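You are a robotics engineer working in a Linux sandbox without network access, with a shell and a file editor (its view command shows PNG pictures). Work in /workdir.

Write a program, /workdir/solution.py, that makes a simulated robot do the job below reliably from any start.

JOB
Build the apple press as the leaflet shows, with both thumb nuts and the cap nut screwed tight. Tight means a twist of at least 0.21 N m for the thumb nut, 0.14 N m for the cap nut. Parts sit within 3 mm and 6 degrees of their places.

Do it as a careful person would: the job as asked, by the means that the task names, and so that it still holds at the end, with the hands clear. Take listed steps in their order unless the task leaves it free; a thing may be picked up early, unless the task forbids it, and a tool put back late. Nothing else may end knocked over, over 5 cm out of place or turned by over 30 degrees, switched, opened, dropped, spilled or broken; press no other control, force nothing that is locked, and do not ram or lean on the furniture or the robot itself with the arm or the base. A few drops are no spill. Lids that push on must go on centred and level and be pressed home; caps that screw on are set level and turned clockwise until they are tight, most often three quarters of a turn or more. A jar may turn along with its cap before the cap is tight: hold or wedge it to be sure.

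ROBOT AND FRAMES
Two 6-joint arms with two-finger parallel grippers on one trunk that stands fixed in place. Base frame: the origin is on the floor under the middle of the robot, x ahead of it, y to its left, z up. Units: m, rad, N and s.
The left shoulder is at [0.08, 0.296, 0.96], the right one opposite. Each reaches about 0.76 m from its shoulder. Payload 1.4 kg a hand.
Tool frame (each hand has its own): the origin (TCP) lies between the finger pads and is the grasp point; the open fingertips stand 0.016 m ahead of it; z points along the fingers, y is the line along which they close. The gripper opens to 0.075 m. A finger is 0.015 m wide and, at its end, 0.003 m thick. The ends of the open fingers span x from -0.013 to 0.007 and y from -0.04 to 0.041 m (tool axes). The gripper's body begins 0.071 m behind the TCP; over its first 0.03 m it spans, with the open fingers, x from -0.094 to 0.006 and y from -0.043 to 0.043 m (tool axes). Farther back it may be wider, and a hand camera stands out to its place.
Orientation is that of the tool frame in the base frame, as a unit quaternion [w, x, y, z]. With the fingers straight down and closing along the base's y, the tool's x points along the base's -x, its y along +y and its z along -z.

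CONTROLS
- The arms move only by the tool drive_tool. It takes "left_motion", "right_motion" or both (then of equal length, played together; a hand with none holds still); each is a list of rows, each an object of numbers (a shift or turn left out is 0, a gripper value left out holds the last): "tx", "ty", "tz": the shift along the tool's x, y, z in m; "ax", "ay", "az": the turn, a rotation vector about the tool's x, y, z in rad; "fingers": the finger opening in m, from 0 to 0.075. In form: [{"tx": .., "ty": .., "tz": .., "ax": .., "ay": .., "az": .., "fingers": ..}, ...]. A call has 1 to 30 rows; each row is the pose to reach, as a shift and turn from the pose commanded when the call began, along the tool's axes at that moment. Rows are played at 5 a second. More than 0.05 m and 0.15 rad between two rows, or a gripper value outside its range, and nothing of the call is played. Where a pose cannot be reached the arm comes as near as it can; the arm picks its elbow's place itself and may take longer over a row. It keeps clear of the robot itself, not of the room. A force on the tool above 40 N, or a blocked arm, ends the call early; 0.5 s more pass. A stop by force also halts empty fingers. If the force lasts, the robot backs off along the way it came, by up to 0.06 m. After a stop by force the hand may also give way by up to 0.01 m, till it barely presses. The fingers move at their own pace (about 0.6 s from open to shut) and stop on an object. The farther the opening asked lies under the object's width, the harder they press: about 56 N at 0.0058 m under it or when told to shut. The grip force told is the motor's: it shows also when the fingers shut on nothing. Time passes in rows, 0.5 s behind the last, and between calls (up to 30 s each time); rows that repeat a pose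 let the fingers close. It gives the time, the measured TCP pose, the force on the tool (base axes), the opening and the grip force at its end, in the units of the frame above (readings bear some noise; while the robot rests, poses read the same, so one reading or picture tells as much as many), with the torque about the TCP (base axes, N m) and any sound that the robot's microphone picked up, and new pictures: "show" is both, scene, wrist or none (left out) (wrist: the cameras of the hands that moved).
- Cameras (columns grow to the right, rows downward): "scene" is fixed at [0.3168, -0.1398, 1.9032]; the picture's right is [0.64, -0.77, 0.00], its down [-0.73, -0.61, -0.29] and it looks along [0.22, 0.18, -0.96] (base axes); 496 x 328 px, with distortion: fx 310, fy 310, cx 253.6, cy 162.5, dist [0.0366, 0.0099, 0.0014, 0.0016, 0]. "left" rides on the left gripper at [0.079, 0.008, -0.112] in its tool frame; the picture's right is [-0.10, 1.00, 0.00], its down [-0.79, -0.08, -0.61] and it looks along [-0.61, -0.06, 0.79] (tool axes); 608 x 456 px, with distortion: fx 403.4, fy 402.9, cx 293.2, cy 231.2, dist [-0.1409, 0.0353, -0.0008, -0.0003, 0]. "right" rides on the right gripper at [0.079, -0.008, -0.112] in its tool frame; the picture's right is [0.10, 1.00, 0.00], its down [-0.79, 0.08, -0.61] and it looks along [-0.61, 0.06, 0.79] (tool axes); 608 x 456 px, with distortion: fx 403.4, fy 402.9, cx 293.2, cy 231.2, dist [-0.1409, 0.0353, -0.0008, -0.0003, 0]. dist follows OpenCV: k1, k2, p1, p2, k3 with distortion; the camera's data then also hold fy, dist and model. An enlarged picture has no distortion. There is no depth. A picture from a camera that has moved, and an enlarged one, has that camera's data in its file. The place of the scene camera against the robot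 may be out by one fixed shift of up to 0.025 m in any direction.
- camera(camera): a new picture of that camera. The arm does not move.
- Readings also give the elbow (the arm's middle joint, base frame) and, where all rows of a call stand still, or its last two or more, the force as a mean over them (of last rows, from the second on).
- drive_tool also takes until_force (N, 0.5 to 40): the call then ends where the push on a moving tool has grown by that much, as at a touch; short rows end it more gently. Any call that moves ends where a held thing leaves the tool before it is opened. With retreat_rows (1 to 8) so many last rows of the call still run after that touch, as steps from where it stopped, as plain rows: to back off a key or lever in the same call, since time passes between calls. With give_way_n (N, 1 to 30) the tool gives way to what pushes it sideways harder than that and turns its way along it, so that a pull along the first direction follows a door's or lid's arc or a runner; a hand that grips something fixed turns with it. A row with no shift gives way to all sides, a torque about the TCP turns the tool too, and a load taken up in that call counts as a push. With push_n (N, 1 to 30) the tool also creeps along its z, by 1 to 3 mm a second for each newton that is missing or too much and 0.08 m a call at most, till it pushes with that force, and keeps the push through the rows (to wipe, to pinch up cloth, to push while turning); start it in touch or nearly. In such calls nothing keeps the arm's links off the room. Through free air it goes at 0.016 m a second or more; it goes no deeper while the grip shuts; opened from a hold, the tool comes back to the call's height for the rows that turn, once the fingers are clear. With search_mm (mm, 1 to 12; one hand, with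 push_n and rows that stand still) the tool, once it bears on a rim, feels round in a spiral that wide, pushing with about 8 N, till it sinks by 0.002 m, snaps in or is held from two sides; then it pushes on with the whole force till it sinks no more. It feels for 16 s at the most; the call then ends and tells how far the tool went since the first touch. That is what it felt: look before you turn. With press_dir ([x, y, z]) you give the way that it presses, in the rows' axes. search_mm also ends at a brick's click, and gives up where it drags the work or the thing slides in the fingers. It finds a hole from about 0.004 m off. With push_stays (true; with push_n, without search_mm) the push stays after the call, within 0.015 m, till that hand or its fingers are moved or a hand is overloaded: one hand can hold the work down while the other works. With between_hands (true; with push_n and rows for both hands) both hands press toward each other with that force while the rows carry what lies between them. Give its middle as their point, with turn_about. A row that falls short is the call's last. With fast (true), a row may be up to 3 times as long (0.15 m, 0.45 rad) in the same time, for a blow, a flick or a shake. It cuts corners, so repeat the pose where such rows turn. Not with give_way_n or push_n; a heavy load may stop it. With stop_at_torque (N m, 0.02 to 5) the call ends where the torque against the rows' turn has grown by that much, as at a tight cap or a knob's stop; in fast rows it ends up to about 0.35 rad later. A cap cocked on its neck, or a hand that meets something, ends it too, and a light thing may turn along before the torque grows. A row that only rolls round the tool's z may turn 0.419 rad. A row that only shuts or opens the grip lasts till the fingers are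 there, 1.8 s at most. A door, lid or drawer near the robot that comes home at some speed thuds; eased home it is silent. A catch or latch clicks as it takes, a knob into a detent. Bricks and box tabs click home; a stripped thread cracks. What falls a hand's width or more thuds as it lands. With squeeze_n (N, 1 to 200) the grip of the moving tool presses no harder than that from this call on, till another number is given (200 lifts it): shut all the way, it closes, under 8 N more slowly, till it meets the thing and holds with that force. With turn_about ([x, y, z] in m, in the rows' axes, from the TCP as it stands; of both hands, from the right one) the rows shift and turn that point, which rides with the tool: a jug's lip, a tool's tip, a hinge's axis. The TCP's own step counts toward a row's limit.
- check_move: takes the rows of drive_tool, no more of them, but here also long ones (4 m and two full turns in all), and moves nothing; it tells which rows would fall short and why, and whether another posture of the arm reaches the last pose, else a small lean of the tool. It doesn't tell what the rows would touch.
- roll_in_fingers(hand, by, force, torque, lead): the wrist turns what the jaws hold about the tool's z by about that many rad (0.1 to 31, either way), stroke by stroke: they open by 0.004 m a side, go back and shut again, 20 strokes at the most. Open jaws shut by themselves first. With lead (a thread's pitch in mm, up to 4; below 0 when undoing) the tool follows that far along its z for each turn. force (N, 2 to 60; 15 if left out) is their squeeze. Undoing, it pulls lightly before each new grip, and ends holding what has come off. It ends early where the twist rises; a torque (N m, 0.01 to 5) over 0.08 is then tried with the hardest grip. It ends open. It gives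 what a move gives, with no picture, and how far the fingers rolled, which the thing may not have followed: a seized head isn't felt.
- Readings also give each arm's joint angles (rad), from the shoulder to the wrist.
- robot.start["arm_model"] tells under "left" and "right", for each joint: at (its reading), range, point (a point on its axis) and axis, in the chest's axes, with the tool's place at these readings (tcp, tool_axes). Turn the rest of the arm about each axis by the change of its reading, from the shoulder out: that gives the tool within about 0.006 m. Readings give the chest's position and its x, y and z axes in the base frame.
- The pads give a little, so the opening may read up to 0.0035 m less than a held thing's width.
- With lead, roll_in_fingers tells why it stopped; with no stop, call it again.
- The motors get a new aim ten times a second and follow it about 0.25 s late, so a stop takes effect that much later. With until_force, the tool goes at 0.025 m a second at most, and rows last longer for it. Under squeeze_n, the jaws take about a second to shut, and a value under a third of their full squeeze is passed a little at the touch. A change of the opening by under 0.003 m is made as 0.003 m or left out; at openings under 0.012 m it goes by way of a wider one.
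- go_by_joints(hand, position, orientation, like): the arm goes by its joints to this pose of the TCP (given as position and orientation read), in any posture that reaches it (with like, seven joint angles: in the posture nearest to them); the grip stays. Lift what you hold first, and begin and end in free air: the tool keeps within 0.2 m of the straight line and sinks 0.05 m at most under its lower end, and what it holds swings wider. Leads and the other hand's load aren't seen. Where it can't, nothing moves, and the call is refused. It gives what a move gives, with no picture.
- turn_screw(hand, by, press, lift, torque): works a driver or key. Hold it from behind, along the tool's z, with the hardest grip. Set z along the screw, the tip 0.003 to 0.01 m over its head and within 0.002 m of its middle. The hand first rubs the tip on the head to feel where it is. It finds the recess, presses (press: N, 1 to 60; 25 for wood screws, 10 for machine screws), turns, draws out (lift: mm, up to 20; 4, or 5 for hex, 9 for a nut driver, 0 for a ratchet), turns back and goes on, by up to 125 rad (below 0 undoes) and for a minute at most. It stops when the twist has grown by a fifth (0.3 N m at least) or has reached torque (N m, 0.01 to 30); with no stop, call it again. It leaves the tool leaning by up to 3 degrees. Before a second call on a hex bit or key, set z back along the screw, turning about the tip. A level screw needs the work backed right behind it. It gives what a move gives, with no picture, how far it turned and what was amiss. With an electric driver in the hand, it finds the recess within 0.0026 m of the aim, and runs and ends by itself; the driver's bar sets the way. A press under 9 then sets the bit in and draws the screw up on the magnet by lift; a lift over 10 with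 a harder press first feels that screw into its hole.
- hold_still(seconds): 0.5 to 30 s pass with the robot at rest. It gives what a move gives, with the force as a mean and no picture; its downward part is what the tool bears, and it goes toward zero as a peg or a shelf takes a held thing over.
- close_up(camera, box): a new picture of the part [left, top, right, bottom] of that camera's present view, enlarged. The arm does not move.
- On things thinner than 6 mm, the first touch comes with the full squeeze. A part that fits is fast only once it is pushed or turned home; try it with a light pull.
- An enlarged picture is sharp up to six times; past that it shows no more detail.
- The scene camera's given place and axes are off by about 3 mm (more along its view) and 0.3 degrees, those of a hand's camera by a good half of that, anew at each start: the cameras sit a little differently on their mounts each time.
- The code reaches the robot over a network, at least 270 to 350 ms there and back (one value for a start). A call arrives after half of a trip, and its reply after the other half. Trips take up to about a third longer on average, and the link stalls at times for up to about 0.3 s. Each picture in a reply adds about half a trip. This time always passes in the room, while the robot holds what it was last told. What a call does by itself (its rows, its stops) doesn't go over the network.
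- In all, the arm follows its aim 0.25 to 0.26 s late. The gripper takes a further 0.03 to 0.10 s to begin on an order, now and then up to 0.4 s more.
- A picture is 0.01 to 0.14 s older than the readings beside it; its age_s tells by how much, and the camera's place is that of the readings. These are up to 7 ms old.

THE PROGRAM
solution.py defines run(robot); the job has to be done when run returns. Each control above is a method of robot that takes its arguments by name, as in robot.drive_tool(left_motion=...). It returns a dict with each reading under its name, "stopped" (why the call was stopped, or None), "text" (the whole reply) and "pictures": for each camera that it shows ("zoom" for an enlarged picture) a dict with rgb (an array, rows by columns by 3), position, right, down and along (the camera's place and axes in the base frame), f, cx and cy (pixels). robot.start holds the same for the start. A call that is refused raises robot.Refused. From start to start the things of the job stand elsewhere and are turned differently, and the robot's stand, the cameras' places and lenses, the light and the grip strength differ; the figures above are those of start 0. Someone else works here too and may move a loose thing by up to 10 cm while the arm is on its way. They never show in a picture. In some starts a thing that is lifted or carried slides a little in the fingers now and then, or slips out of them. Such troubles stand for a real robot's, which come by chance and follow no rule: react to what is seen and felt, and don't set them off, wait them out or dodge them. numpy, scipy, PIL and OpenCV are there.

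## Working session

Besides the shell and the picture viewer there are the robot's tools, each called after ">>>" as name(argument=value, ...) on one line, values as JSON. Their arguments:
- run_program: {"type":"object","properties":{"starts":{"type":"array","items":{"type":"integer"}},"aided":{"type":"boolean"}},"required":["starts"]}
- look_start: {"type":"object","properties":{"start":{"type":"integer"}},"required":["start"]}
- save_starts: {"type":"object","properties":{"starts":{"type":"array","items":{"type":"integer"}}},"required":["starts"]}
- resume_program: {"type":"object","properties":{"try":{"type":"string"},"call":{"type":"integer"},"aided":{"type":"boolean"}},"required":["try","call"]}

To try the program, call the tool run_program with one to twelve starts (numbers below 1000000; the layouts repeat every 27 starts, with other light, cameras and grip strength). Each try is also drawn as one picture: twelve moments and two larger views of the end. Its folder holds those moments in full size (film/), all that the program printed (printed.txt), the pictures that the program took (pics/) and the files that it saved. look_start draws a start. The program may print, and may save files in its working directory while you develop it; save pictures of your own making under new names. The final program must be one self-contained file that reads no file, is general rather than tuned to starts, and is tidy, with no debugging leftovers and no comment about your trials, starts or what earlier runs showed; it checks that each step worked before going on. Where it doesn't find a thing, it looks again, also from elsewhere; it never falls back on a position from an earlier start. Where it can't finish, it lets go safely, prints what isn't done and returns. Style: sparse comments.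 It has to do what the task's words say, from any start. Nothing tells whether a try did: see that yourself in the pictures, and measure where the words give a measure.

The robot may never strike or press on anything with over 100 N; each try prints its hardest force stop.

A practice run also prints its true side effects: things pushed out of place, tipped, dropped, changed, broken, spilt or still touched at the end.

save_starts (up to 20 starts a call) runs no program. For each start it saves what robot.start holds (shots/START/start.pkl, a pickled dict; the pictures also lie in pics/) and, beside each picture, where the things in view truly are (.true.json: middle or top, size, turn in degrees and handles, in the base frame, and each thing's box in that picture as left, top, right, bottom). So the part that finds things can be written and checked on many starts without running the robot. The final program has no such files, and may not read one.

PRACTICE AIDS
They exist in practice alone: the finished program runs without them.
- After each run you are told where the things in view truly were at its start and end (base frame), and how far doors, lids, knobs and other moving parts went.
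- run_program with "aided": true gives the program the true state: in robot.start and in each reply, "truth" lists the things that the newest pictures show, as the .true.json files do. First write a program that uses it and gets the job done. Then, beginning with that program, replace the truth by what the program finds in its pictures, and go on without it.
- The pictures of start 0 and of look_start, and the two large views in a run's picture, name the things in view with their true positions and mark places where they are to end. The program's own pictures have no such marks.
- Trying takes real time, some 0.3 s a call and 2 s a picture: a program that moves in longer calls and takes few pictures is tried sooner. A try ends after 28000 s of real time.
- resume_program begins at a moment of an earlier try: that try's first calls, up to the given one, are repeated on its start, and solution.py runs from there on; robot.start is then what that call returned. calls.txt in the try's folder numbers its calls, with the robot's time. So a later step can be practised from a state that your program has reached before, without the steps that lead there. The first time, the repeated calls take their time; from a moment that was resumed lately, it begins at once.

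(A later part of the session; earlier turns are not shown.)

```bash
cd /workdir; cat src/d_vision.py src/e_world.py src/g_see.py
```

```text
# ---------------------------------------------------------------- pictures

def camera_pose(picture):
    u, _, v = np.linalg.svd(np.c_[picture['right'], picture['down'], picture['along']])
    return pose(u @ v, picture['position'])


def edge_maps(image):
    """Edge strength for each of eight directions, less the clutter around it."""
    gx, gy = cv2.Sobel(image, -1, 1, 0, scale=1 / 8), cv2.Sobel(image, -1, 0, 1, scale=1 / 8)
    add = np.ones((1, 3), np.float32)
    xx, xy, yy = (cv2.transform(g, add) for g in (gx * gx, gx * gy, gy * gy))
    total = xx + yy + 1e-6
    strength, c2, s2 = total / (total + 25), (xx - yy) / total, 2 * xy / total
    maps = []
    for a in np.arange(8) * np.pi / 4:
        share = (1 + float(np.cos(a)) * c2 + float(np.sin(a)) * s2) / 2
        share *= share
        e = cv2.GaussianBlur(strength * share * share, (0, 0), 0.8)
        maps.append(e - 0.7 * cv2.blur(e, (11, 11)))
    return np.array(maps)


def direction_bins(normals):
    return np.round(np.arctan2(normals[:, 1], normals[:, 0]) / (np.pi / 8)).astype(int) % 8


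class Lens:
    def __init__(self, picture):
        self.size = np.array(picture['rgb'].shape[1::-1])
        self.f = np.array([picture['f'], picture.get('fy', picture['f'])])
        self.c = np.array([picture['cx'], picture['cy']]) - 0.5
        self.dist = np.array(picture.get('dist', np.zeros(5)), float)

    def pixels(self, C):
        z = np.maximum(C[..., 2], 1e-3)
        x, y = C[..., 0] / z, C[..., 1] / z
        k1, k2, p1, p2, k3 = self.dist
        r2 = np.minimum(x * x + y * y, 1.5)
        g = 1 + r2 * (k1 + r2 * (k2 + r2 * k3))
        return np.stack([x * g + 2 * p1 * x * y + p2 * (r2 + 2 * x * x),
                         y * g + p1 * (r2 + 2 * y * y) + 2 * p2 * x * y], -1) * self.f + self.c

    def inside(self, uv, border=3):
        return ((uv > border) & (uv < self.size - 1 - border)).all(-1)


class View(Lens):
    """A picture, and what stood between its camera and the work when it was taken."""

    def __init__(self, picture, camera):
        super().__init__(picture)
        self.camera, self.rgb = camera, picture['rgb']
        self.image = cv2.GaussianBlur(np.sqrt(self.rgb.astype(np.float32) + 4) * 16, (0, 0), 0.7)
        self._maps = {}

    def maps(self, shrink):
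        if shrink not in self._maps:
            image = self.image
            if shrink > 1:
                image = cv2.resize(cv2.GaussianBlur(image, (0, 0), 0.4 * shrink), None, fx=1 / shrink, fy=1 / shrink)
            self._maps[shrink] = edge_maps(image)
        return self._maps[shrink]

    def peaks(self, uv, normals, reach):
        """Places and strengths of the edges that cross each normal."""
        steps = np.arange(-reach - 2, reach + 3)
        profile = 0
        for side in (-1.5, 0, 1.5):
            at = (uv + side * normals[:, ::-1] * [-1, 1])[:, None] + normals[:, None] * steps[:, None]
            at = at.astype(np.float32)
            profile += cv2.remap(self.image, at[..., 0], at[..., 1], cv2.INTER_LINEAR,
                                 borderMode=cv2.BORDER_REPLICATE) / 3
        slope = norm(profile[:, 2:] - profile[:, :-2]) / 2
        a, b, c = slope[:, :-2], slope[:, 1:-1], slope[:, 2:]
        top = (b > a) & (b >= c) & (b > 1.2)
        place = steps[2:-2] + np.where(top, 0.5 * (a - c) / np.minimum(a - 2 * b + c, -1e-6), 0)
        return place, np.where(top, b * b / (b * b + 16), 0)


class Match:
    """Fits a shape to a view, from a pose T in the camera's frame with covariance S."""

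    def __init__(self, view, shape, T, S, screens):
        self.view, self.shape, self.screens = view, shape, screens
        self.prior, self.T, self.S = T, T, S
        self.quality, self.count, self.share, self.surprise = 0.0, 0, 0.0, 0.0
        self.information = None

    def sample(self, spacing):
        eye = inv(self.T)[:3, 3]
        self.scale = self.view.f[0] / norm(eye - self.shape.centre)
        P, D = self.shape.outline(eye, spacing / self.scale)
        C = apply(self.T, P)
        inside = self.view.inside(self.view.pixels(C)) & (C[:, 2] > 0.02)
        keep = np.flatnonzero(inside)[::inside.sum() // 900 + 1]
        facing = keep[~self.shape.hides(P[keep], eye)]
        keep = facing[~self.screens(C[facing])]
        self.P, self.D, self.count = P[keep], D[keep], len(keep)
        self.share = inside.mean() * len(keep) / max(len(facing), 1)
        return self.count >= 12

    def linearise(self):
        """Pixels, their normals, and how the pixels move with the pose."""
        C, R = apply(self.T, self.P), self.T[:3, :3]
        uv = self.view.pixels(C)
        G = np.stack([self.view.pixels(C + 1e-5 * axis) - uv for axis in R.T], -1) / 1e-5
        along = np.einsum('nuc,nc->nu', G, self.D)
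        normals = along[:, ::-1] * [1, -1] / (norm(along)[:, None] + 1e-9)
        return uv, normals, np.concatenate([G, np.cross(self.P[:, None], G)], -1)

    def search(self):
        """Beam search through the likely poses, from coarse edge maps to fine ones."""
        rng = np.random.default_rng(0)
        root = np.linalg.cholesky(self.S + 1e-14 * np.eye(6))
        J = self.linearise()[2].reshape(-1, 6) @ root
        _, blur, axes = np.linalg.svd(J / np.sqrt(self.count), full_matrices=False)
        if blur[0] < 1.5:
            return True
        root = root @ axes.T
        shrink = int(2 ** np.clip(np.floor(np.log2(blur[0] / 3)), 0, 3))
        beam = best = np.zeros(6)
        width = np.full(6, 1.4)
        for shrink in [s for s in (8, 4, 2, 1) for _ in range(2) if s <= shrink]:
            pick = slice(None, None, self.count // 200 + 1)
            uv, normals, J = (a[pick] for a in self.linearise())
            beam = np.atleast_2d(beam)
            trials = beam[np.arange(2500) % len(beam)] + width * (blur > 0.4) * rng.standard_normal((2500, 6))
            trials[:len(beam)] = beam
            maps = self.view.maps(shrink)
            shifts = ((trials - best) @ root.T).astype(np.float32)
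            x, y = (np.clip((uv[:, k] + 0.5 + shifts @ J[:, k].T.astype(np.float32)) / shrink, 0,
                            maps.shape[2 - k] - 1).astype(int) for k in (0, 1))
            score = maps[direction_bins(normals), y, x].mean(1) - 0.002 * (trials ** 2).sum(1)
            beam = trials[np.argsort(-score)[:25]]
            best, width = beam[0], np.minimum(0.9 * shrink / np.maximum(blur, 1e-6), 0.7)
            self.T = self.prior @ exp(root @ best)
        return self.sample(5)

    def run(self):
        if not self.sample(5) or not self.search():
            return self
        # Three more unknowns take up how much the thing is wider, deeper or taller than its model.
        stiffness = np.linalg.inv(self.S + 1e-14 * np.eye(6))
        priors = block_diag(stiffness, np.eye(3) / (0.2 * MM) ** 2)
        for width in (2.0, 1.4, 1.0, 0.8):
            uv, normals, J = self.linearise()
            J = np.einsum('nu,nuc->nc', normals, J)
            J = np.c_[J, J[:, :3] * np.tanh((self.P - self.shape.centre) / (3 * MM))]
            place, strength = self.view.peaks(uv, normals, int(3 * width + 1))
            strength *= self.view.inside(uv)[:, None]
            # Errors along one edge go together, so many points count as few.
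            noise = (0.3 ** 2 + (0.12 * MM * self.scale) ** 2) * max(self.count / 25, 1)
            offset, step = np.r_[log(inv(self.prior) @ self.T), 0, 0, 0], np.zeros(9)
            for _ in range(6):
                w = strength * np.exp(-0.5 * ((place - (J @ step)[:, None]) / width) ** 2)
                total = w.sum(1)
                target, weight = (w * place).sum(1) / (total + 1e-9), total / (total + 0.15)
                H = (J.T * weight) @ J / noise
                step = np.linalg.solve(H + priors, J.T @ (weight * target) / noise - priors @ offset)
            self.T = self.T @ exp(step[:6])
        self.information = H[:6, :6] - H[:6, 6:] @ np.linalg.solve((H + priors)[6:, 6:], H[6:, :6])
        offset = log(inv(self.prior) @ self.T)
        self.quality, self.surprise = weight.mean(), np.sqrt(offset @ stiffness @ offset)
        return self


# ---------------------------------------------------------------- the estimate

class Frame:
    """A pose on its parent (or in the room) whose error is part of the filter."""

    def __init__(self, world, parent, T, S):
        self.world, self.parent, self.rel = world, parent, T
        self.states = world.add(self, S)

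    @property
    def T(self):
        return self.parent.T @ self.rel if self.parent else self.rel

    def jacobian(self):
        J = np.zeros((6, len(self.world.P)))
        if self.parent:
            J = adjoint(inv(self.rel)) @ self.parent.jacobian()
        J[:, self.states] += np.eye(6)
        return J

    def correct(self, dx):
        self.rel = self.rel @ exp(dx)

    def loosen(self, S):
        self.world.P[self.states, self.states] += S

    def put(self, parent, T, S):
        """Forgets the pose and starts from a new one."""
        self.parent, self.rel = parent, T
        self.world.P[self.states] = self.world.P[:, self.states] = 0
        self.loosen(S)

    def attach(self, parent):
        """Keeps the pose, but from now on rides on another parent."""
        rel = inv(parent.T) @ self.T if parent else self.T
        J, P = self.jacobian(), self.world.P
        if parent:
            J -= adjoint(inv(rel)) @ parent.jacobian()
        P[self.states] = J @ P
        P[:, self.states] = P @ J.T
        self.parent, self.rel = parent, rel

    def relative(self, base):
        """The pose in another frame, and its Jacobian."""
        T = inv(base.T) @ self.T
        return T, self.jacobian() - adjoint(inv(T)) @ base.jacobian()


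class Body(Frame):
    def __init__(self, world, name, shape, parent, T, S):
        super().__init__(world, parent, T, S)
        self.name, self.shape = name, shape


class World:
    def __init__(self):
        self.P, self.frames = np.zeros((0, 0)), []
        self.bodies, self.arms = [], []

    def add(self, frame, S):
        n = len(self.P)
        self.P = np.pad(self.P, (0, len(S)))
        self.P[n:, n:] = S
        self.frames.append(frame)
        return slice(n, len(self.P))

    def correct(self, dx):
        for frame in self.frames:
            frame.correct(dx[frame.states])

    def take_readings(self, reply):
        for arm in self.arms:
            arm.take_readings(reply)

    def screens(self, camera, body, at=None):
        """A test for points, in the camera's frame, that something other than the body hides."""
        eye = inv(camera.T if at is None else at)
        hands = [arm.hand for arm in self.arms if at is None or arm.camera is not camera]
        solids = [(b.shape, inv(eye @ b.T)) for b in self.bodies + hands if b is not body]
        balls = [arm.balls() for arm in self.arms if arm.camera is not camera]
        centres, radii = apply(eye, np.vstack([b[0] for b in balls])), np.concatenate([b[1] for b in balls])

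        def blocked(C, centres, radii):
            t = np.clip(C @ centres.T / (C * C).sum(1)[:, None], 0, 1)
            return norm(t[..., None] * C[:, None] - centres) < radii

        def test(C):
            hidden = blocked(C, centres, radii).any(1)
            for shape, T in solids:
                near = blocked(C, apply(inv(T), shape.centre)[None], shape.radius)[:, 0]
                i = np.flatnonzero(near & ~hidden)
                if len(i):
                    hidden[i] = shape.hides(apply(T, C[i]), T[:3, 3], 0.2 * MM)
            return hidden
        return test

    def match(self, view, body):
        T, A = body.relative(view.camera)
        return Match(view, body.shape, T, A @ self.P @ A.T, self.screens(view.camera, body)).run()

    def accept(self, match, body):
        """Iterated Kalman update with the pose that the match has found."""
        camera, dx = match.view.camera, np.zeros(len(self.P))
        for _ in range(3 if norm(log(inv(match.prior) @ match.T)[3:]) > 0.5 * DEG else 1):
            T, A = body.relative(camera)
            PA = self.P @ A.T
            S = A @ PA + 1e-14 * np.eye(6)
            new = PA @ np.linalg.solve(S, log(inv(T) @ match.T) + A @ dx)
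            self.correct(new - dx)
            dx = new
        self.P -= PA @ np.linalg.solve(np.eye(6) + match.information @ S, match.information) @ PA.T
        self.P = (self.P + self.P.T) / 2

    def observe(self, view, body, least=0.5):
        match = self.match(view, body)
        match.good = match.quality > least and match.surprise < 6
        if match.good:
            self.accept(match, body)
        return match


# ---------------------------------------------------------------- looking

class Eyes:
    """Takes pictures and folds what they show into the estimate."""

    def __init__(self, world, robot):
        self.world, self.robot = world, robot
        picture = robot.start['pictures']['scene']
        self.scene = Frame(world, None, camera_pose(picture), spread(13, 13, 0.35, 0.35))
        self.scene.name, self.scene.lens = 'scene', Lens(picture)

    def shoot(self, camera, points=None, border=15):
        """A picture, enlarged as far as the points still fit in."""
        lens, picture = camera.lens, None
        if points is not None:
            uv = np.clip(lens.pixels(apply(inv(camera.T), np.array(points))), 0, lens.size)
            share = np.clip(((np.ptp(uv, axis=0) + 2 * border) / lens.size).max(), 0.22, 1)
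            if share < 0.85:
                size = share * lens.size
                corner = np.clip((uv.min(0) + uv.max(0) - size) / 2, 1, lens.size - size - 1)
                box = [int(round(c)) for c in np.r_[corner, corner + size]]
                picture = self.robot.close_up(camera=camera.name, box=box)['pictures']['zoom']
        picture = picture or self.robot.camera(camera=camera.name)['pictures'][camera.name]
        if camera.parent:
            camera.parent.forget(0.02)
        return View(picture, camera)

    def register(self, view, marks):
        """Matches the things that should be in place, and again with more doubt if they are not."""
        matches = [self.world.observe(view, mark) for mark in marks]
        if sum(match.count * (1 if match.good else -1) for match in matches) < -60:
            view.camera.parent.forget(0.9)
            marks[0].loosen(spread(3, 0.1, 0.05, 1.5))
            matches = [self.world.observe(view, mark) for mark in marks]
        return matches

    def look(self, camera, bodies, points=None, border=15):
        view = self.shoot(camera, points, border)
        return [self.world.observe(view, body) for body in bodies]


def viewpoint(arm, target, distance, heading, steep, roll=0.0):
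    """The tool pose from which the camera has the target in front of the fingers."""
    sight = leaning((0, 0, 0), heading, steep)[:3, 2]
    T = pose(turn(roll * sight)) @ leaning((0, 0, 0), heading, steep - 25 * DEG)
    return moved(T, target - distance * sight - apply(T, arm.mount[:3, 3]))


def go_and_see(arm, target, distance, steep, swing=0.0, roll=0.0, fingers=None):
    """Moves the camera to the free viewpoint nearest to the one asked for (angles in degrees)."""
    ahead = np.arctan2(*(target - arm.linkage.foot)[1::-1])
    choices = sorted(product((0, 0.04, -0.03, 0.08, 0.13), (0, 7, -7, 15, -15, 25, -25, 35), (0, 15, -15, 30, -30)),
                     key=lambda c: (c[0] / 0.04) ** 2 + (c[1] / 10) ** 2 + (c[2] / 15) ** 2)
    tries = 0
    for far, lean, aside in choices:
        q, room = arm.solve(viewpoint(arm, target, distance + far, ahead + (swing + aside) * DEG,
                                      (steep + lean) * DEG, roll * DEG))
        if room > 0.15 and tries < 5 and arm.clearance(q, fingers) > 0.02 and arm.apart(q, fingers) > ELBOW_ROOM:
            path, tries = arm.route(q, max(fingers or 0, arm.width)), tries + 1
            if path is not None:
                return arm.follow(path, fingers)
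    raise Setback('no free viewpoint')


def stand_by(arm, points, theirs):
    """Takes the idle arm to where its camera sees most of the points, across the other camera's view."""
    target, camera = points.mean(0), arm.camera
    ahead, other = (np.arctan2(*(target - p)[1::-1]) for p in (arm.linkage.foot, arm.other.camera.T[:3, 3]))

    def worth(q):
        if min(arm.apart(q, None, their) for their in [None] + theirs) < ELBOW_ROOM + 0.01:
            return -np.inf
        T = arm.place(q) @ camera.rel
        C, sight = apply(inv(T), points), target - T[:3, 3]
        seen = camera.lens.inside(camera.lens.pixels(C), 40) & ~arm.world.screens(camera, None, T)(C)
        seen &= ~arm.hand.shape.hides(apply(camera.rel, C), camera.rel[:3, 3], 8 * MM)
        across = abs(np.sin(np.arctan2(sight[1], sight[0]) - other)) * norm(sight[:2]) / norm(sight)
        return seen.mean() * (1.5 + across) - 1.2 * norm(sight)

    choices = [arm.solve(viewpoint(arm, target, distance, ahead + swing * DEG, steep * DEG))
               for distance, steep, swing in product((0.33, 0.42), (35, 48, 60, 70), (-40, -20, 0, 20, 40))]
    choices = sorted(((worth(q), q) for q, room in choices if room > 0.15), key=lambda choice: -choice[0])
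    present = worth(arm.angles)
    note('  stand by', round(present, 2), [round(c[0], 2) for c in choices[:4]])  # dev
    for value, q in choices[:12]:
        if value <= present + 0.2:
            break
        path = arm.route(q) if arm.clearance(q) > 0.02 else None
        if path is not None:
            arm.follow(path)
            break


def corners(body):
    return apply(body.T, body.shape.corners)
```

```bash
cd /workdir; cat src/f_arm.py
```

```text
# ---------------------------------------------------------------- the arms

JOINTS = [0, 1, 3, 4, 5, 6]
STIFFNESS = np.array([80, 80, 80, 10, 10, 10.0])
FRICTION = np.array([5.5, 5, 7, 7, 9.5, 10]) * 1e-3
BACKLASH = np.array([3.8, 1.4, 0.4, 0.3, 1.2, 1.2]) * 1e-3
WANDER = np.array([2.4, 1.6, 2.0, 2.0, 1.6, 1.6]) * 1e-3
SPRING = np.array([0, 0.5, 3.5, 2.5, 0.5, 0.5]) * 1e-3
SCATTER = np.array([3, 6, 5, 4.5, 2.5, 2.5]) * 1e-3
SHOULDER = np.eye(6)[1]
STRAIGHT_ELBOW = 0.24
ELBOW_ROOM = 0.095
OPEN = 75 * MM
HANDS = {}


def hand(opening):
    key = int(round(opening / MM))
    if key not in HANDS:
        HANDS[key] = hand_shape(key)
    return HANDS[key]


class Linkage:
    """Closed-form kinematics; links in the arm's plane are complex numbers."""

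    def __init__(self, model, chest):
        q, self.range = np.array(model['at'])[JOINTS], np.array(model['range'])[JOINTS]
        if model['axis'][0][2] > 0:
            mirror, zero = np.array([-1, 1, 1, 1, -1, -1]), np.array([0, 0, 0, 0, np.pi, 0])
            q, self.range = zero + mirror * q, np.sort(zero + mirror * self.range.T, 0).T
        self.range[2, 0] = STRAIGHT_ELBOW + 0.1
        points = np.array(model['point'])[JOINTS] + chest
        self.foot, plane = points[0], turn([0, 0, -q[0]])
        points, axis = (points - self.foot) @ plane, np.array(model['axis'])[JOINTS[4]] @ plane
        points[4] += axis * ((points[5] - points[4]) @ axis)
        c = points[:, 0] + 1j * points[:, 2]
        self.shoulder, self.links = c[1], np.diff(c[1:5]) * np.exp(1j * np.cumsum(q[1:4]))
        self.start = pose(np.array(model['tool_axes']).T, np.array(model['tcp']) + chest)
        self.tool = (self.start[:3, 3] - self.foot - plane @ (points[4] * [1, 0, 1])) @ self.start[:3, :3]

    def forward(self, q):
        """The tool's pose from the foot, and each joint's point and axis."""
        plane, pitch = turn([0, 0, -q[0]]), np.cumsum(q[1:4])
        c = np.cumsum(np.r_[0, self.shoulder, self.links * np.exp(-1j * pitch), 0])
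        points = np.c_[c.real, np.zeros(6), c.imag] @ plane.T
        R = plane @ turn([0, pitch[2] - np.pi, 0]) @ turn([q[4] - np.pi / 2, 0, 0])
        axes = np.array([-UP, plane[:, 1], plane[:, 1], plane[:, 1], R[:, 0], R[:, 2]])
        R = R @ turn([0, 0, q[5]]) @ DOWN
        return pose(R, points[5] + R @ self.tool), points, axes

    def inverse(self, T):
        """Joint angles for a pose from the foot, and by how far it is out of reach."""
        wrist = T[:3, 3] - T[:3, :3] @ self.tool
        heading = np.arctan2(wrist[1], wrist[0])
        M = turn([0, 0, -heading]) @ T[:3, :3] @ DOWN
        pitch = np.pi + np.arctan2(M[0, 2], M[2, 2])
        upper, fore, neck = self.links
        span = np.hypot(wrist[0], wrist[1]) + 1j * wrist[2] - neck * np.exp(-1j * pitch) - self.shoulder
        bend = np.arccos(np.clip((abs(span) ** 2 - abs(upper) ** 2 - abs(fore) ** 2) / (2 * abs(upper * fore)), -1, 1))
        elbow = bend + np.angle(fore / upper)
        shoulder = np.angle((upper + fore * np.exp(-1j * elbow)) / span)
        q = [-heading, shoulder, elbow, pitch - shoulder - elbow, np.arccos(np.clip(M[1, 2], -1, 1)),
             np.arctan2(M[1, 0], M[1, 1])]
        return np.array(q), max(abs(span) - abs(upper) - abs(fore), 0)


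class Arm(Frame):
    """An arm's calibration, and moves that allow for its friction, play and softness."""

    def __init__(self, world, robot, side):
        start = robot.start
        self.world, self.robot, self.side, self.parent = world, robot, side, None
        self.sign = 1 if side == 'left' else -1
        self.linkage = Linkage(start['arm_model'][side], np.array(start['chest position']))
        self.offsets, self.wander = np.zeros(6), np.zeros(6)
        self.base, self.end = pose(p=self.linkage.foot), pose()
        sd = np.r_[[0.025, 0.035, 0.035, 0.045, 0.03, 0.03], WANDER, [4 * MM] * 3, [0.01] * 3, [3 * MM] * 3, [0.02] * 3]
        self.states = world.add(self, np.diag(sd ** 2))
        picture = start['pictures'][side]
        self.mount = inv(self.linkage.start) @ camera_pose(picture)
        self.camera = Frame(world, self, self.mount, spread(1.7, 1.7, 0.25, 0.25))
        self.camera.name, self.camera.lens = side, Lens(picture)
        self.hand = Body(world, side + ' hand', hand(OPEN), self, pose(), np.zeros((6, 6)))
        self.q, self.play, self.drive = None, np.zeros(6), np.zeros(6)
        self.friction, self.bias, self.run = np.ones(6), np.array([0, -0.1, -0.05, 0, 0, 0]), np.zeros(6)
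        self.doubt = np.tile(np.diag([0.2, 0.2]) ** 2, (6, 1, 1))
        self.extra = np.zeros((2, 6))
        self.held, self.adrift = None, False
        self.take_readings(start)
        self.command = self.q.copy()
        world.arms.append(self)

    # -- where it is

    @property
    def angles(self):
        return self.q - BACKLASH * self.play

    @property
    def T(self):
        return self.place(self.angles)

    def place(self, q):
        return self.base @ self.linkage.forward(q + self.offsets + self.wander)[0] @ self.end

    def solve(self, T):
        """Joint angles for a true pose, and how much room they leave to the limits."""
        q, short = self.linkage.inverse(inv(self.base) @ T @ inv(self.end))
        q = q - self.offsets - self.wander
        room = min((q - self.linkage.range[:, 0]).min(), (self.linkage.range[:, 1] - q).min())
        return q, min(room, -10 * short) if short else room

    def jacobian(self):
        T, points, axes = self.linkage.forward(self.angles + self.offsets + self.wander)
        T = T @ self.end
        joints = np.c_[np.cross(axes, T[:3, 3] - points) @ T[:3, :3], axes @ T[:3, :3]].T
        J = np.zeros((6, len(self.world.P)))
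        J[:, self.states] = np.c_[joints, joints, adjoint(inv(T)), np.eye(6)]
        return J

    def correct(self, dx):
        self.offsets, self.wander = self.offsets + dx[:6], self.wander + dx[6:12]
        self.base, self.end = self.base @ exp(dx[12:18]), self.end @ exp(dx[18:])

    def forget(self, share):
        """Part of the small error that the calibration cannot explain is drawn anew."""
        i, keep, P = slice(self.states.start + 6, self.states.start + 12), np.sqrt(np.ones(6) - share), self.world.P
        self.wander = self.wander * keep
        P[i] *= keep[:, None]
        P[:, i] *= keep
        P[i, i] += np.diag(share * WANDER ** 2)

    def balls(self, q=None):
        """Spheres that cover the arm behind the gripper's body."""
        T, points, _ = self.linkage.forward((self.angles if q is None else q) + self.offsets)
        wrist = apply(T @ self.end, np.array([[-44, 0, -100], [-44, 0, -135], [82, 0, -118], [50, 0, -112]]) * MM)
        links = np.vstack([np.linspace(points[k], points[k + 1], 5)[1:] for k in (1, 2)])
        centres = np.vstack([wrist, links, points[4], points[4] + 0.04 * (T[:3, :3] @ [-1, 0, 0])])
        return apply(self.base, centres), np.r_[32, 32, 18, 8, [42] * 8, 38, 34] * MM

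    def take_readings(self, reply):
        T = pose(from_quaternion(reply[self.side + '_orientation']), reply[self.side + '_position'])
        q = self.linkage.inverse(moved(T, -self.linkage.foot))[0]
        if self.q is not None:
            self.play = np.clip(self.play + (q - self.q) / BACKLASH, -1, 1)
        self.q, self.width = q, reply[self.side + '_grip_width']
        self.hand.shape = hand(self.width)

    # -- moving

    def give(self, q, force, point, torque=(0, 0, 0)):
        """How far the joints must be led for the hand to exert a force at a point of the tool."""
        T, points, axes = self.linkage.forward(q + self.offsets)
        return (np.cross(axes, apply(T, point) - points) @ force + axes @ np.array(torque, float)) / STIFFNESS

    def drag(self, q, load):
        """The lead that overcomes each joint's friction, which grows with its load."""
        T, points, axes = self.linkage.forward(q + self.offsets)
        centres = [(points[1] + points[2]) / 2, (points[2] + points[3]) / 2, points[4], apply(T, np.array([-0.03, 0, -0.08]))]
        masses = np.array([[1.4, 1, 0.8, 0.8]] * 2 + [[0, 1, 0.8, 0.8], [0, 0, 0.8, 0.8]] + [[0, 0, 0, 0.8]] * 2)
        weight = 9.81 * np.cross(axes, masses @ centres - masses.sum(1)[:, None] * points)[:, 2]
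        return FRICTION + 0.145 * np.abs(weight / STIFFNESS + load)

    def load(self, q):
        """The lead that carries what the hand holds."""
        if not self.held:
            return np.zeros(6)
        return self.give(q, 9.81 * self.held.mass * UP, apply(self.held.rel, self.held.shape.centre))

    def commands(self, start, path, lead=None):
        """What to ask of the joints so that they keep to a path; lead is added to press on something."""
        rows = []
        for k, (q, step) in enumerate(zip(path, np.diff([start] + list(path), axis=0))):
            self.drive = np.clip(self.drive + step / 0.0015, -1, 1)
            self.run = np.where(self.run * self.drive < 0, 0, self.run) + step
            load = self.load(q) + (0 if lead is None else lead[k])
            rows.append(q + load + BACKLASH * self.drive + self.drag(q, load) * (self.friction * self.drive + self.bias))
        return rows

    def follow(self, path, fingers=None, lead=None, hold=2, **options):
        steps, rows = np.diff([self.angles] + list(path), axis=0), self.commands(self.angles, path, lead)
        reply = self.send(rows + rows[-1:] * hold, fingers, **options)
        if lead is None and not reply['stopped'] and np.abs(path[-1] - self.angles).max() > 0.02:
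            reply = self.send(rows[-1:] * 2)
        travel, sure = np.abs(steps).sum(), (self.run * self.drive > 0.012) & (np.abs(self.drive) == 1)
        self.forget(np.r_[0.1 if travel < 0.2 and sure[0] else 0.6, [1 - np.exp(-travel / 0.5) * 0.95] * 5])
        self.extra *= np.exp(-travel)
        if lead is None and not self.adrift:
            self.play = np.where(sure, self.drive, self.play)
            miss = (path[-1] - self.angles) / self.drag(path[-1], self.load(path[-1]))
            self.learn(sure & (np.abs(steps.sum(0)) > 0.004), miss, travel)
        return reply

    def nudge(self, step, lead=0.0):
        """Turns some joints a little; all end with their command in the middle of their friction."""
        way, goal, joints = np.sign(step), self.angles + step, np.arange(6)
        side, load = (way > 0).astype(int), self.load(goal)
        drag = self.drag(goal, load + lead)
        rest = np.where(way == 0, self.q, goal + BACKLASH * way) + load + drag * self.bias
        rest = np.where((way == 0) & (self.drive == 0), self.command, rest)
        led = rest + lead + way * (drag * self.friction + SPRING + self.extra[side, joints])
        first = np.where(way == 0, rest, (self.command + led) / 2)
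        reply = self.send([first] + [led] * 3 + [rest] if way.any() else [rest])
        self.drive, self.run = np.zeros(6), np.zeros(6)
        self.forget(np.r_[0.3 * abs(way[0]), [0.03] * 5])
        short = (goal - self.angles) * way
        if not np.any(lead):
            self.extra[side, joints] += np.clip(0.35 * short, -0.003, 0.003) + 0.001 * (short > 0.7 * np.abs(step))
        return reply

    def learn(self, sure, miss, travel):
        """Tracks each joint's friction and sag from how far it fell short."""
        for j in range(6):
            P, h = self.doubt[j], np.array([self.drive[j], 1.0])
            P += np.eye(2) * 0.015 ** 2 * (1 + 2 * travel)
            if sure[j] and abs(miss[j]) < 1.2:
                gain = P @ h / (h @ P @ h + 0.25 ** 2)
                self.friction[j] += gain[0] * miss[j]
                self.bias[j] += gain[1] * miss[j]
                P -= np.outer(gain, h @ P)

    def send(self, commands, fingers=None, **options):
        rows, openings, (low, high) = [], [], self.linkage.range.T
        for q, opening in zip(commands, np.broadcast_to(fingers, len(commands))):
            last, q = rows[-1] if rows else self.command, np.clip(q, low - 0.02, high)
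            step = log(inv(self.linkage.forward(last)[0]) @ self.linkage.forward(q)[0])
            n = int(max(norm(step[:3]) / 0.047, norm(step[3:]) / 0.14) / (3 if options.get('fast') else 1)) + 1
            rows += list(np.linspace(last, q, n + 1)[1:])
            openings += [{} if opening is None else {'fingers': float(opening)}] * n
        for i in range(0, len(rows), 30):
            origin = inv(self.linkage.forward(self.command)[0])
            motion = [dict(zip(('tx', 'ty', 'tz', 'ax', 'ay', 'az'), map(float, log(origin @ self.linkage.forward(q)[0]))),
                           **opening) for q, opening in zip(rows[i:i + 30], openings[i:])]
            reply = self.robot.drive_tool(**{self.side + '_motion': motion}, **options)
            self.command = rows[i:i + 30][-1]
            self.world.take_readings(reply)
            if reply['stopped']:
                for arm in self.world.arms:
                    arm.command, arm.drive, arm.adrift = arm.q.copy(), np.zeros(6), True
            elif self.side + ' hand out of reach' in reply['text']:
                self.command = self.q + self.drag(self.q, 0) * (self.friction * self.drive + self.bias)
                reply['stopped'], self.adrift = 'fell short', True
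            if reply['stopped']:
                break
        return reply

    def anchor(self):
        """After a stop the commanded pose is known only roughly, so it is set anew."""
        if self.adrift:
            T = moved(self.linkage.forward(self.command)[0], self.linkage.foot)
            try:
                self.world.take_readings(self.robot.go_by_joints(hand=self.side, position=T[:3, 3].tolist(),
                                                                 orientation=to_quaternion(T[:3, :3])))
                self.adrift = False
            except self.robot.Refused:
                pass

    def timed(self, waypoints, speed=1.0):
        """Rows along the waypoints, with rounded corners and a soft start and stop."""
        def cost(Q):
            T = [self.linkage.forward(q)[0] for q in Q]
            steps = np.array([log(inv(A) @ B) for A, B in zip(T, T[1:])])
            return np.max([norm(steps[:, :3]) / 0.04, norm(steps[:, 3:]) / 0.12,
                           np.abs(np.diff(Q, axis=0)).max(1) / 0.15], 0) + 1e-6

        def resample(Q, at):
            along = np.r_[0, np.cumsum(cost(Q))]
            return np.array([np.interp(at(along[-1]), along, column) for column in Q.T]).T

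        def profile(length):
            n = int(np.ceil(min(length / speed + 2.5, np.sqrt(10 * length / speed) + 9 * (length > 2.5 * speed))))
            k = np.arange(n) + 0.5
            v = np.minimum(np.minimum(k, n - k) / 2.5, 1)
            return length * np.cumsum(v) / v.sum()

        Q = resample(np.array(waypoints), lambda length: np.linspace(0, length, int(2 * length) + 6))
        for _ in range(3):
            Q[1:-1] = (Q[:-2] + 2 * Q[1:-1] + Q[2:]) / 4
        return resample(Q, profile)

    def line(self, goal, speed=0.4):
        n = int(norm(goal[:3, 3] - self.T[:3, 3]) / 0.01) + 2
        solved = [self.solve(between(self.T, goal, t)) for t in np.linspace(0, 1, n)]
        if min(room for _, room in solved[1:]) < -0.02:
            raise Setback('out of reach')
        return self.timed([q for q, _ in solved], speed)

    def glide(self, goal, speed=0.4, **options):
        return self.follow(self.line(goal, speed), **options)

    def steer(self, point, goal):
        """A short move of a point of the tool, for which the two hand joints rest."""
        ways = np.array([[1, 0, 0, 0, 0, 0], [0, 1, 0, -1, 0, 0], [0, 0, 1, -1, 0, 0]], float)
        q, start, path = self.angles, apply(self.T, point), []
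        for share in np.linspace(0, 1, int(norm(goal - start) / 0.004) + 3)[1:]:
            for _ in range(2):
                at = apply(self.place(q), point)
                J = np.array([apply(self.place(q + 1e-4 * way), point) - at for way in ways]).T / 1e-4
                q = q + np.linalg.solve(J, start + share * (goal - start) - at) @ ways
            path.append(q)
        if (q - self.angles)[0] * self.drive[0] < 0 and abs(q - self.angles)[0] < 0.0012:
            path = [np.r_[self.angles[0], q[1:]] for q in path]
        self.drive[4:] = 0
        return self.follow(path)

    def push(self, path, forces, point, **options):
        return self.follow(path, lead=self.leads(path, forces, point), **options)

    def leads(self, path, forces, point):
        return [self.give(q, force, point) for q, force in zip(path, np.broadcast_to(forces, (len(path), 3)))]

    def relax(self):
        self.drive = np.ones(6)
        return self.nudge(np.zeros(6))

    def grip(self, opening):
        return self.send([self.command], opening)

    # -- keeping clear

    def cover(self, q, opening, held, step):
        """Points and spheres that stand for the arm and what it holds."""
        T, shape = self.place(q), self.hand.shape if opening is None else hand(opening)
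        centres, radii = self.balls(q)
        P = [apply(T, shape.skin(step))]
        if held is None and self.held:
            held = self.held.shape, self.held.rel
        if held:
            P.append(apply(T @ held[1], held[0].skin(9 * MM)))
        P = np.vstack(P)
        return np.vstack([P, centres]), np.r_[np.zeros(len(P)), radii]

    def clearance(self, q, opening=None, ignore=(), cap=0.03, held=None):
        """The least gap to the table and to the things on it."""
        P, sizes = self.cover(q, opening, held, (7 if cap > 0.01 else 4) * MM)
        gap = min(cap, (P[:, 2] - sizes).min() - self.world.floor)
        low, high = (P - sizes[:, None]).min(0), (P + sizes[:, None]).max(0)
        for body in self.world.bodies:
            if body is not self.held and body not in ignore:
                B = body.T
                middle = apply(B, body.shape.centre)
                if norm(np.clip(middle, low, high) - middle) < body.shape.radius + cap:
                    near = norm(P - middle) < body.shape.radius + cap + sizes
                    gap = min(gap, body.shape.distance(apply(inv(B), P[near]), sizes[near], cap))
        return gap

    def apart(self, q, opening=None, theirs=None):
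        """The least gap to the other arm."""
        A, a = self.cover(q, opening, None, 0.02)
        B, b = self.other.cover(self.other.angles if theirs is None else theirs, None, None, 0.02)
        return (cdist(A, B) - a[:, None] - b).min()

    @property
    def other(self):
        return self.world.arms[self.world.arms[0] is self]

    def raised(self, q, height, back=0.0):
        """The same hand higher up, drawn in as far as the reach demands."""
        T = self.place(q)
        inward = (self.linkage.foot - T[:3, 3]) * [1, 1, 0]
        for pull in back + np.arange(0, 0.2, 0.02):
            new, room = self.solve(moved(T, height * UP + pull * inward / norm(inward)))
            if room > 0.02:
                return new
        return q - [0, 2 * height, 0, 0, 0, 0]

    def route(self, goal, opening=None, margin=0.018):
        self.anchor()
        start = self.angles
        ends = [(self.place(q), max(self.clearance(q, opening), -0.004) - 0.003) for q in (start, goal)]
        z, shy = np.array([T[2, 3] for T, _ in ends]), min(ELBOW_ROOM, self.apart(start, opening) - 0.005)

        def free(path):
            Q = np.vstack([start, path])
            Q = np.vstack([Q[1:-1], (Q[1:] + Q[:-1]) / 2])
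            for q in Q[np.random.default_rng(0).permutation(len(Q))]:
                p = self.place(q)[:3, 3]
                need = min([margin] + [gap + 0.12 * max(norm(p - T[:3, 3]) - 0.03, 0) for T, gap in ends])
                if self.clearance(q, opening, cap=margin + MM) < need or self.apart(q, opening) < shy:
                    return False
            return True

        plans = [[start, goal]]
        for back in (0, 0.06, 0.14):
            for extra in (0, 0.03, 0.06, 0.1, 0.15, 0.2):
                heights = z.max() + extra - z
                plans.append([start, self.raised(start, heights[0], back), self.raised(goal, heights[1], back), goal])
                if back:
                    plans.append([start, self.raised(start, heights[0])] + plans[-1][1:3]
                                 + [self.raised(goal, heights[1]), goal])
        plans.sort(key=lambda plan: np.abs(np.diff(plan, axis=0)).max(1).sum())
        for plan in plans:
            path = self.timed(plan)
            if free(path):
                return path
        return None

    def travel(self, goal, fingers=None):
        (q, room), opening = self.solve(goal), max(fingers or 0, self.width)
        if room < 0:
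            raise Setback('out of reach')
        path = self.route(q, opening)
        if path is None and not self.other.held:
            self.other.park()
        for margin in (0.018, 0.011, 0.006):
            path = self.route(q, opening, margin) if path is None else path
        if path is None:
            raise Setback('no free way')
        return self.follow(path, fingers)

    def park(self):
        q = self.solve(leaning((0.27, self.sign * 0.36, 1.0), self.sign * 15 * DEG, 10 * DEG))[0]
        if np.abs(q - self.angles).max() > 0.1:
            for margin in (0.018, 0.008):
                path = self.route(q, None, margin)
                if path is not None:
                    return self.follow(path)
            raise Setback('no free way')
        return None

    def make_room(self, poses):
        if min(self.apart(self.solve(T)[0]) for T in poses) < ELBOW_ROOM:
            self.other.park()
```

```bash
cd /workdir; cat src/h_find.py src/i_plan.py
```

```text
# ---------------------------------------------------------------- finding the parts

RATTLE = {'stand': (0.15, 0.02, 0.01, 0.05), 'stave': (0.2, 0.05, 0.8, 0.3), 'hoop': (1, 0.1, 0.1, 0.5)}


class Kind:
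    """A sort of part: the heights and yaws by which it is sought, where it may lie, and its tint."""

    def __init__(self, name, shape, levels=(), yaws=(0,), area=None, tint=None, mass=0.0, foot=0.0):
        self.rattle = spread(*RATTLE.get(name, (0.3, 0.1, 0.1, 0.3)))
        self.name, self.shape, self.area, self.tint, self.mass = name, shape, area, tint, mass
        self.levels, self.yaws, self.foot = np.array(levels) * MM, np.array(yaws) * DEG, foot * MM


def loaded_rack():
    s = rack_shape()
    stave = stave_shape()
    s.lines, s.circles = list(s.lines), []
    for x, y in SLOTS:
        s.lines += list(stave.lines + [x, y, 10 * MM])
        s.hulls += [H + [x, y, 10 * MM] for H in stave.hulls]
    return s.done()


LEFT, RIGHT = (0.27, 0.87, 0.0, 0.52), (0.27, 0.85, -0.61, 0.08)
GREY, WARM, RED = (-0.4, 0.3), (0.1, 3), (0.4, 3)
STAND = Kind('stand', stand_shape(), (53.5, 61.2, 47.6), range(-135, -44, 6), (0.4, 0.78, -0.2, 0.2))
FULL_RACK = Kind('rack', loaded_rack(), (10, 104.5, 116.3), range(-135, -44, 3), LEFT, WARM)
BEAM = Kind('beam', beam_shape(), (0, 16.9), range(-180, 0, 3), LEFT, RED, 0.4, 51.7)
RING = Kind('ring', ring_shape(), (20,), range(0, 45, 5), RIGHT, GREY, 0.18)
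HOOP = Kind('hoop', hoop_shape(), (0, 25.6), range(0, 45, 5), RIGHT, GREY, 0.1)
PLATE = Kind('plate', plate_shape(), (12.4, 67.2), [0], RIGHT, WARM, 0.1)
WHEEL = Kind('wheel', wheel_shape(), (6.6, 13.1), range(0, 90, 9), RIGHT, GREY, 0.15)
NUT = Kind('thumb nut', nut_shape(), (17,), [0], RIGHT, WARM, 0.04)
CAP = Kind('cap nut', cap_shape(), (5.1, 17.1, 20), [0], RIGHT, GREY, 0.04)
STAVE = Kind('stave', stave_shape(), mass=0.04, foot=10)
RACK, REST = Kind('rack', rack_shape()), Kind('rest', rest_shape())


def proposals(view, kind, area, count, mask):
    """Likely poses on the table, found in the picture as if seen from straight above."""
    cell = (1.2 if kind.shape.radius < 0.03 else 2) * MM
    P, D = kind.shape.outline(UP * 100, 2.5 * cell)
    pad = int(norm(P[:, :2]).max() / cell) + 2
    nx, ny = int((area[1] - area[0]) / cell), int((area[3] - area[2]) / cell)
    x, y = np.meshgrid(area[0] + np.arange(-pad, nx + pad) * cell, area[2] + np.arange(-pad, ny + pad) * cell)
    score, total = np.zeros((len(kind.yaws), ny, nx), np.float32), 0
    for z in kind.levels:
        C = apply(inv(view.camera.T), np.dstack([x, y, np.full_like(x, TABLE + kind.foot + z)]))
        u, v = view.pixels(C).astype(np.float32).transpose(2, 0, 1)
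        maps = edge_maps(cv2.remap(view.image, u, v, cv2.INTER_LINEAR, borderMode=cv2.BORDER_REPLICATE))
        maps *= cv2.remap(mask, u, v, cv2.INTER_NEAREST)
        i = np.flatnonzero((np.abs(P[:, 2] - z) < 0.6 * MM) & (np.abs(D[:, 2]) < 0.1))
        i = i[::len(i) // 110 + 1]
        total += len(i)
        for layer, yaw in zip(score, kind.yaws):
            cells = np.round(turned(P[i, :2], yaw) / cell).astype(int) + pad
            for (u, v), k in zip(cells, direction_bins(turned(D[i, :2], yaw + np.pi / 2))):
                layer += maps[k, v:v + ny, u:u + nx]
    best, found = score.max(0) / total, []
    while len(found) < count and best.max() > 0.07:
        v, u = np.unravel_index(best.argmax(), best.shape)
        found.append(flat(area[0] + u * cell, area[2] + v * cell, TABLE + kind.foot, kind.yaws[score[:, v, u].argmax()]))
        note('  proposal', kind.name, round(float(best.max()), 2), found[-1][:2, 3])  # dev
        cv2.circle(best, (int(u), int(v)), int(0.012 / cell), -1e3, -1)
    return found


def warmth(match):
    """How much redder than blue a matched thing is, compared with the picture as a whole."""
    view, P = match.view, match.shape.skin(4 * MM)
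    P = P[::len(P) // 400 + 1]
    C = apply(match.T, P[~match.shape.hides(P, inv(match.T)[:3, 3], -0.5 * MM)])
    around = apply(match.T, level(ngon(1.3 * norm(P[:, :2]).max() + 0.008, 40), P[:, 2].min()))
    tints = []
    for points in (C, around):
        uv = np.clip(view.pixels(points[~match.screens(points)]), 0, view.size - 1).astype(int)
        colours = np.log(view.rgb[uv[:, 1], uv[:, 0]] + 4.0)
        tints.append(np.median(colours[:, 0] - colours[:, 2]) if len(uv) else 0)
    return tints[0] - tints[1]


class Finder:
    def __init__(self, world, eyes):
        self.world, self.eyes = world, eyes
        self.probe = Body(world, 'probe', None, None, pose(), np.zeros((6, 6)))

    def add(self, kind, parent, T, S):
        body = Body(self.world, kind.name, kind.shape, parent, T, S)
        body.kind, body.mass = kind, kind.mass
        self.world.bodies.append(body)
        return body

    def unexplained(self, view):
        """A mask of the pixels that show none of the things already known."""
        mask = np.ones(view.size[::-1], np.uint8)
        for body in self.world.bodies + [arm.hand for arm in self.world.arms]:
            T = inv(view.camera.T) @ body.T
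            for C in [apply(T, H) for H in body.shape.hulls]:
                if C[:, 2].min() > 0.01:
                    cv2.fillConvexPoly(mask, cv2.convexHull(np.int32(view.pixels(C))), 0)
        return cv2.erode(mask, np.ones((5, 5)), borderValue=0)

    def spot(self, view, kind, area=None):
        """Seeks a part in a view and checks it in an enlarged picture; gives its pose and covariance."""
        probe = self.probe
        probe.name, probe.shape = kind.name + '?', kind.shape
        S = spread(4, 0.3 + 20 * kind.foot, 0.05, 3 if len(kind.yaws) > 1 else 0.01)
        for T in proposals(view, kind, area or kind.area, 3, self.unexplained(view)):
            probe.put(None, T, S)
            match = self.world.match(view, probe)
            if match.quality < 0.52 or match.share < 0.55 or not self.stands_free(probe):
                continue
            probe.put(None, grounded(view.camera.T @ match.T, T[2, 3]), S)
            match = self.world.match(self.eyes.shoot(view.camera, corners(probe), 25), probe)
            note('  check', kind.name, f'q={match.quality:.2f} s={match.surprise:.1f} share={match.share:.2f}', match.count >= 12 and round(warmth(match), 2))  # dev
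            if match.quality > 0.6 and match.surprise < 6 and (not kind.tint or kind.tint[0] < warmth(match) < kind.tint[1]):
                return grounded(view.camera.T @ match.T, T[2, 3]), S, match.view
        return None

    def stands_free(self, probe):
        P = apply(probe.T, probe.shape.skin(7 * MM))
        return all(body.shape.distance(apply(inv(body.T), P), np.zeros(len(P)), 0.01) > -3 * MM
                   and norm(body.T[:3, 3] - probe.T[:3, 3]) > 0.018
                   for body in self.world.bodies if body.kind is not REST)

    def discover(self, view, kind):
        found = self.spot(view, kind)
        if found:
            body = self.add(kind, None, *found[:2])
            self.world.observe(found[2], body)
            return body
        return None


def grounded(T, z):
    return flat(T[0, 3], T[1, 3], z, yaw_of(T))


# ---------------------------------------------------------------- choosing grips

PAD = np.array([-1, 0, 7]) * MM
PITCHES = np.arange(10, 72, 7.5) * DEG
STANDOFF = 0.035
HOVER = 0.012


class Grip:
    """A way to hold a part: the pads' middle in its frame (mm), the hand's lean and the width."""

    def __init__(self, point, heading, pitch, width, spare, cost=0.0, round=False, slack=4):
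        self.point, self.heading, self.pitch, self.round = np.array(point) * MM, heading, pitch, round
        self.T = leaning(self.point, heading, pitch) @ pose(p=-PAD)
        self.width, self.opening, self.loose = width * MM, (width + 2 * spare) * MM, max(width + 2 * slack, 12.5) * MM
        self.cost = cost + ((pitch - 20 * DEG) / (35 * DEG)) ** 2


def wall_grips(radius, z, width):
    return [Grip((*ngon(radius, 8)[k], z), k * np.pi / 4 + side * np.pi / 2, pitch, width, 9)
            for k in range(8) for side in (-1, 1) for pitch in PITCHES]


def round_grips(z, width, spare, count=24, phase=0.0):
    return [Grip((0, 0, z), phase + k * 2 * np.pi / count, pitch, width, spare, round=True)
            for k in range(count) for pitch in PITCHES]


def stave_grips():
    grips = []
    for k, pitch in product(range(4), PITCHES):
        ahead = np.array([np.cos(k * np.pi / 2), np.sin(k * np.pi / 2)])
        ways = ((0, 87, 14, 0), (5, 87, 14, 0.2), (0, 104, 7, 0.8)) if k % 2 else ((0, 93, 34.8, 0), (0, 101, 34.8, 0.5))
        grips += [Grip((*(shift * ahead), z), k * np.pi / 2, pitch, width, 6, cost, slack=2.5)
                  for shift, z, width, cost in ways]
    return grips


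def strain(arm, T, rise):
    """How awkward a pose and the one above it are for the arm; infinite if out of reach."""
    q, room = arm.solve(T)
    if room > 0.08:
        room = min(room, arm.solve(moved(T, rise * UP))[1] + 0.04)
    if room < 0.08:
        return np.inf
    return 3 * max(1 - room / 0.5, 0) ** 2 + ((q[4] - np.pi / 2) / 1.1) ** 2 + (q[5] / 2.2) ** 2


def crowding(arm, T, rise, opening, body):
    """How near the open hand comes to other things at a pose and above it."""
    gap = 1.0
    for height in (0, rise / 3, rise):
        gap = min(gap, arm.clearance(arm.solve(moved(T, height * UP))[0], opening, [body], 6 * MM, held=()))
        if gap < 0.8 * MM:
            return np.inf
    return 4 * (1 - gap / (6 * MM)) ** 2


class Task:
    """Where a part goes, in its parent's frame, and how: heights over the seat are in mm."""

    def __init__(self, arm, bodies, grips, parent, seats, mouths, release=0.0, force=0.0, lift=30, marks=(),
                 leeway=(0.9, 2, 2.5), centred=False, play=spread(0.6, 1, 1, 1)):
        self.arm, self.bodies, self.grips, self.parent, self.seats = arm, bodies, grips, parent, seats
        self.mouths, self.release, self.force, self.lift = np.array(mouths) * MM, release * MM, force, lift * MM
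        self.entry = self.mouths[0]
        self.marks, self.play, self.centred = list(marks), play, centred
        self.leeway = np.sqrt(np.diag(spread(leeway[0], 1, *leeway[1:])))

    def frame(self):
        return self.parent.T if self.parent else pose()

    def over(self, height):
        """Where the part waits above a height, without leaving a mouth that it has passed."""
        return min([height + HOVER] + [mouth - 0.005 for mouth in self.mouths if mouth > height])

    def choices(self, grip):
        return [(0.0, seat) for seat in self.seats]

    def liking(self, body):
        return 0.0

    def placings(self, grip, G):
        for cost, seat in self.choices(grip):
            T = self.frame() @ flat(z=self.release) @ seat @ G
            cost += strain(self.arm, T, self.entry - self.release + 0.015)
            if cost < np.inf:
                yield cost, seat, T

    def feasible(self, limit=np.inf):
        self.cost, self.choice = self.search()
        return self.cost < limit

    def plan(self):
        if not self.feasible():
            raise Setback(f'no grip for the {self.bodies[0].name}')
        return self.choice

    def search(self):
        """The best part, grip and seat, by the ease of both picking and placing."""
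        arm, options, picks, places = self.arm, [], {}, {}
        for grip in self.grips:
            costs = [(strain(arm, body.T @ grip.T, max(self.lift, STANDOFF)) + self.liking(body), body)
                     for body in self.bodies]
            costs = [c for c in costs if c[0] < np.inf]
            for i, (cost, seat, T) in enumerate(self.placings(grip, grip.T) if costs else ()):
                options += [(grip.cost + cost + pick, body, grip, seat, i, T) for pick, body in costs]
        best = np.inf, None
        for cost, body, grip, seat, i, T in sorted(options, key=lambda option: option[0]):
            if cost >= best[0]:
                break
            if (body, grip) not in picks:
                P = apply(grip.T, hand(grip.loose).skin(4 * MM))
                fits = body.shape.distance(P, np.zeros(len(P)), 2 * MM) > 0.8 * MM
                picks[body, grip] = crowding(arm, body.T @ grip.T, STANDOFF, grip.opening, body) if fits else np.inf
            cost += picks[body, grip]
            if cost < best[0]:
                if (grip, i) not in places:
                    places[grip, i] = crowding(arm, T, self.entry - self.release + 0.015, grip.loose, body)
                if cost + places[grip, i] < best[0]:
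                    best = cost + places[grip, i], (body, grip, seat)
        return best


class StaveTask(Task):
    def liking(self, body):
        """The far ones go first, since only the near ones can be had from the side."""
        return 25 * (0.55 - norm((body.T[:3, 3] - self.arm.linkage.foot)[:2]))


class ScrewTask(Task):
    """The hand is set down at the start of the longest stroke that it can make round the stud."""

    def __init__(self, *args, thread, torque, **options):
        super().__init__(*args, leeway=(0.8, 2, 12), **options)
        self.thread, self.torque, self.strokes = thread * MM, torque, {}

    @property
    def stud(self):
        return (self.frame() @ self.seats[0])[:3, 3]

    def tool(self, grip, heading, height):
        return leaning(self.stud + (grip.point[2] + height) * UP, heading, grip.pitch) @ pose(p=-PAD)

    def stroke(self, grip):
        if grip.pitch not in self.strokes:
            arm = self.arm
            ahead = np.arctan2(*(self.tool(grip, 0, 0)[:3, 3] - arm.linkage.foot)[1::-1])

            def free(heading):
                T = self.tool(grip, heading, 0)
                return (strain(arm, T, self.entry + 0.015) < 3.2
                        and arm.clearance(arm.solve(T)[0], grip.loose, self.bodies, 0.011, held=()) > 1.5 * MM
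                        and arm.clearance(arm.solve(moved(T, 0.012 * UP))[0], grip.loose, self.bodies, 0.011, held=()) > 0.009)
            headings = ahead + np.arange(-70, 71, 10) * DEG
            good = np.flatnonzero([free(heading) for heading in headings])
            run = max(np.split(good, np.flatnonzero(np.diff(good) > 1) + 1), key=len)
            self.strokes[grip.pitch] = headings[run[[-1, 0]]] if len(run) > 3 else None
        return self.strokes[grip.pitch]

    def choices(self, grip):
        if self.stroke(grip) is None:
            return []
        first, last = self.stroke(grip)
        seat = self.frame() @ self.seats[0]
        return [(5 / (first - last), self.seats[0] @ flat(yaw=first - grip.heading - yaw_of(seat)))]


SPOUT = np.array([0, -103, 44])


def trail(start, goal):
    """The stand's poses while its spout is drawn straight to the goal; it follows like a trailer."""
    spout, tail = apply(start, SPOUT * MM)[:2], apply(start, np.array([0, 0.13, 0]))[:2]
    length, poses = norm(spout - tail), []
    for point in np.linspace(spout, goal, int(norm(goal - spout) / 0.012) + 2):
        back = (tail - point) / norm(tail - point)
        tail = point + length * back
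        poses.append(flat(*(point - SPOUT[1] * MM * back), TABLE, np.arctan2(-back[0], back[1])))
    return poses


def remoteness(T):
    """How badly a place suits the work on the stand."""
    return (max(T[0, 3] - 0.495, 0) / 0.03) ** 2 + (T[1, 3] / 0.035) ** 2 + (wrap(yaw_of(T) + 86 * DEG) / (18 * DEG)) ** 2


def plan_haul(world, stand, ignore=()):
    """The arm, grip and path that bring the stand nearest to where both arms work well."""
    skin, best = stand.shape.skin(9 * MM), (remoteness(stand.T) - 1.0, None)
    others = [body for body in world.bodies if body is not stand and body not in ignore]
    paths = [trail(stand.T, np.array(goal)) for goal in product(np.arange(0.39, 0.52, 0.01), np.arange(-0.06, 0.065, 0.015))]
    for poses in sorted(paths, key=lambda poses: remoteness(poses[-1])):
        cost = remoteness(poses[-1])
        if cost >= best[0]:
            break
        gaps = [min(body.shape.distance(apply(inv(body.T) @ T, skin), np.zeros(len(skin)), 0.025) for body in others)
                for T in poses[::-2] + poses[:1]]
        if min(gaps) < min(0.012, gaps[-1] - MM):
            continue
        cost += 1.5 * (1 - gaps[0] / 0.025) ** 2
        for arm, pitch in product(world.arms, PITCHES[2:5]):
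            grip = Grip(SPOUT, np.pi / 2, pitch, 27, 7)
            total = cost + 0.1 * grip.cost + 0.3 * max(strain(arm, T @ grip.T, STANDOFF) for T in (poses[0], poses[-1]))
            if total < best[0] and all(arm.clearance(arm.solve(T @ grip.T)[0], grip.opening, [stand, *ignore], 0.012) > 0.01
                                       for T in poses[::-2]):
                best = total, (arm, grip, poses)
    return best[1]
```

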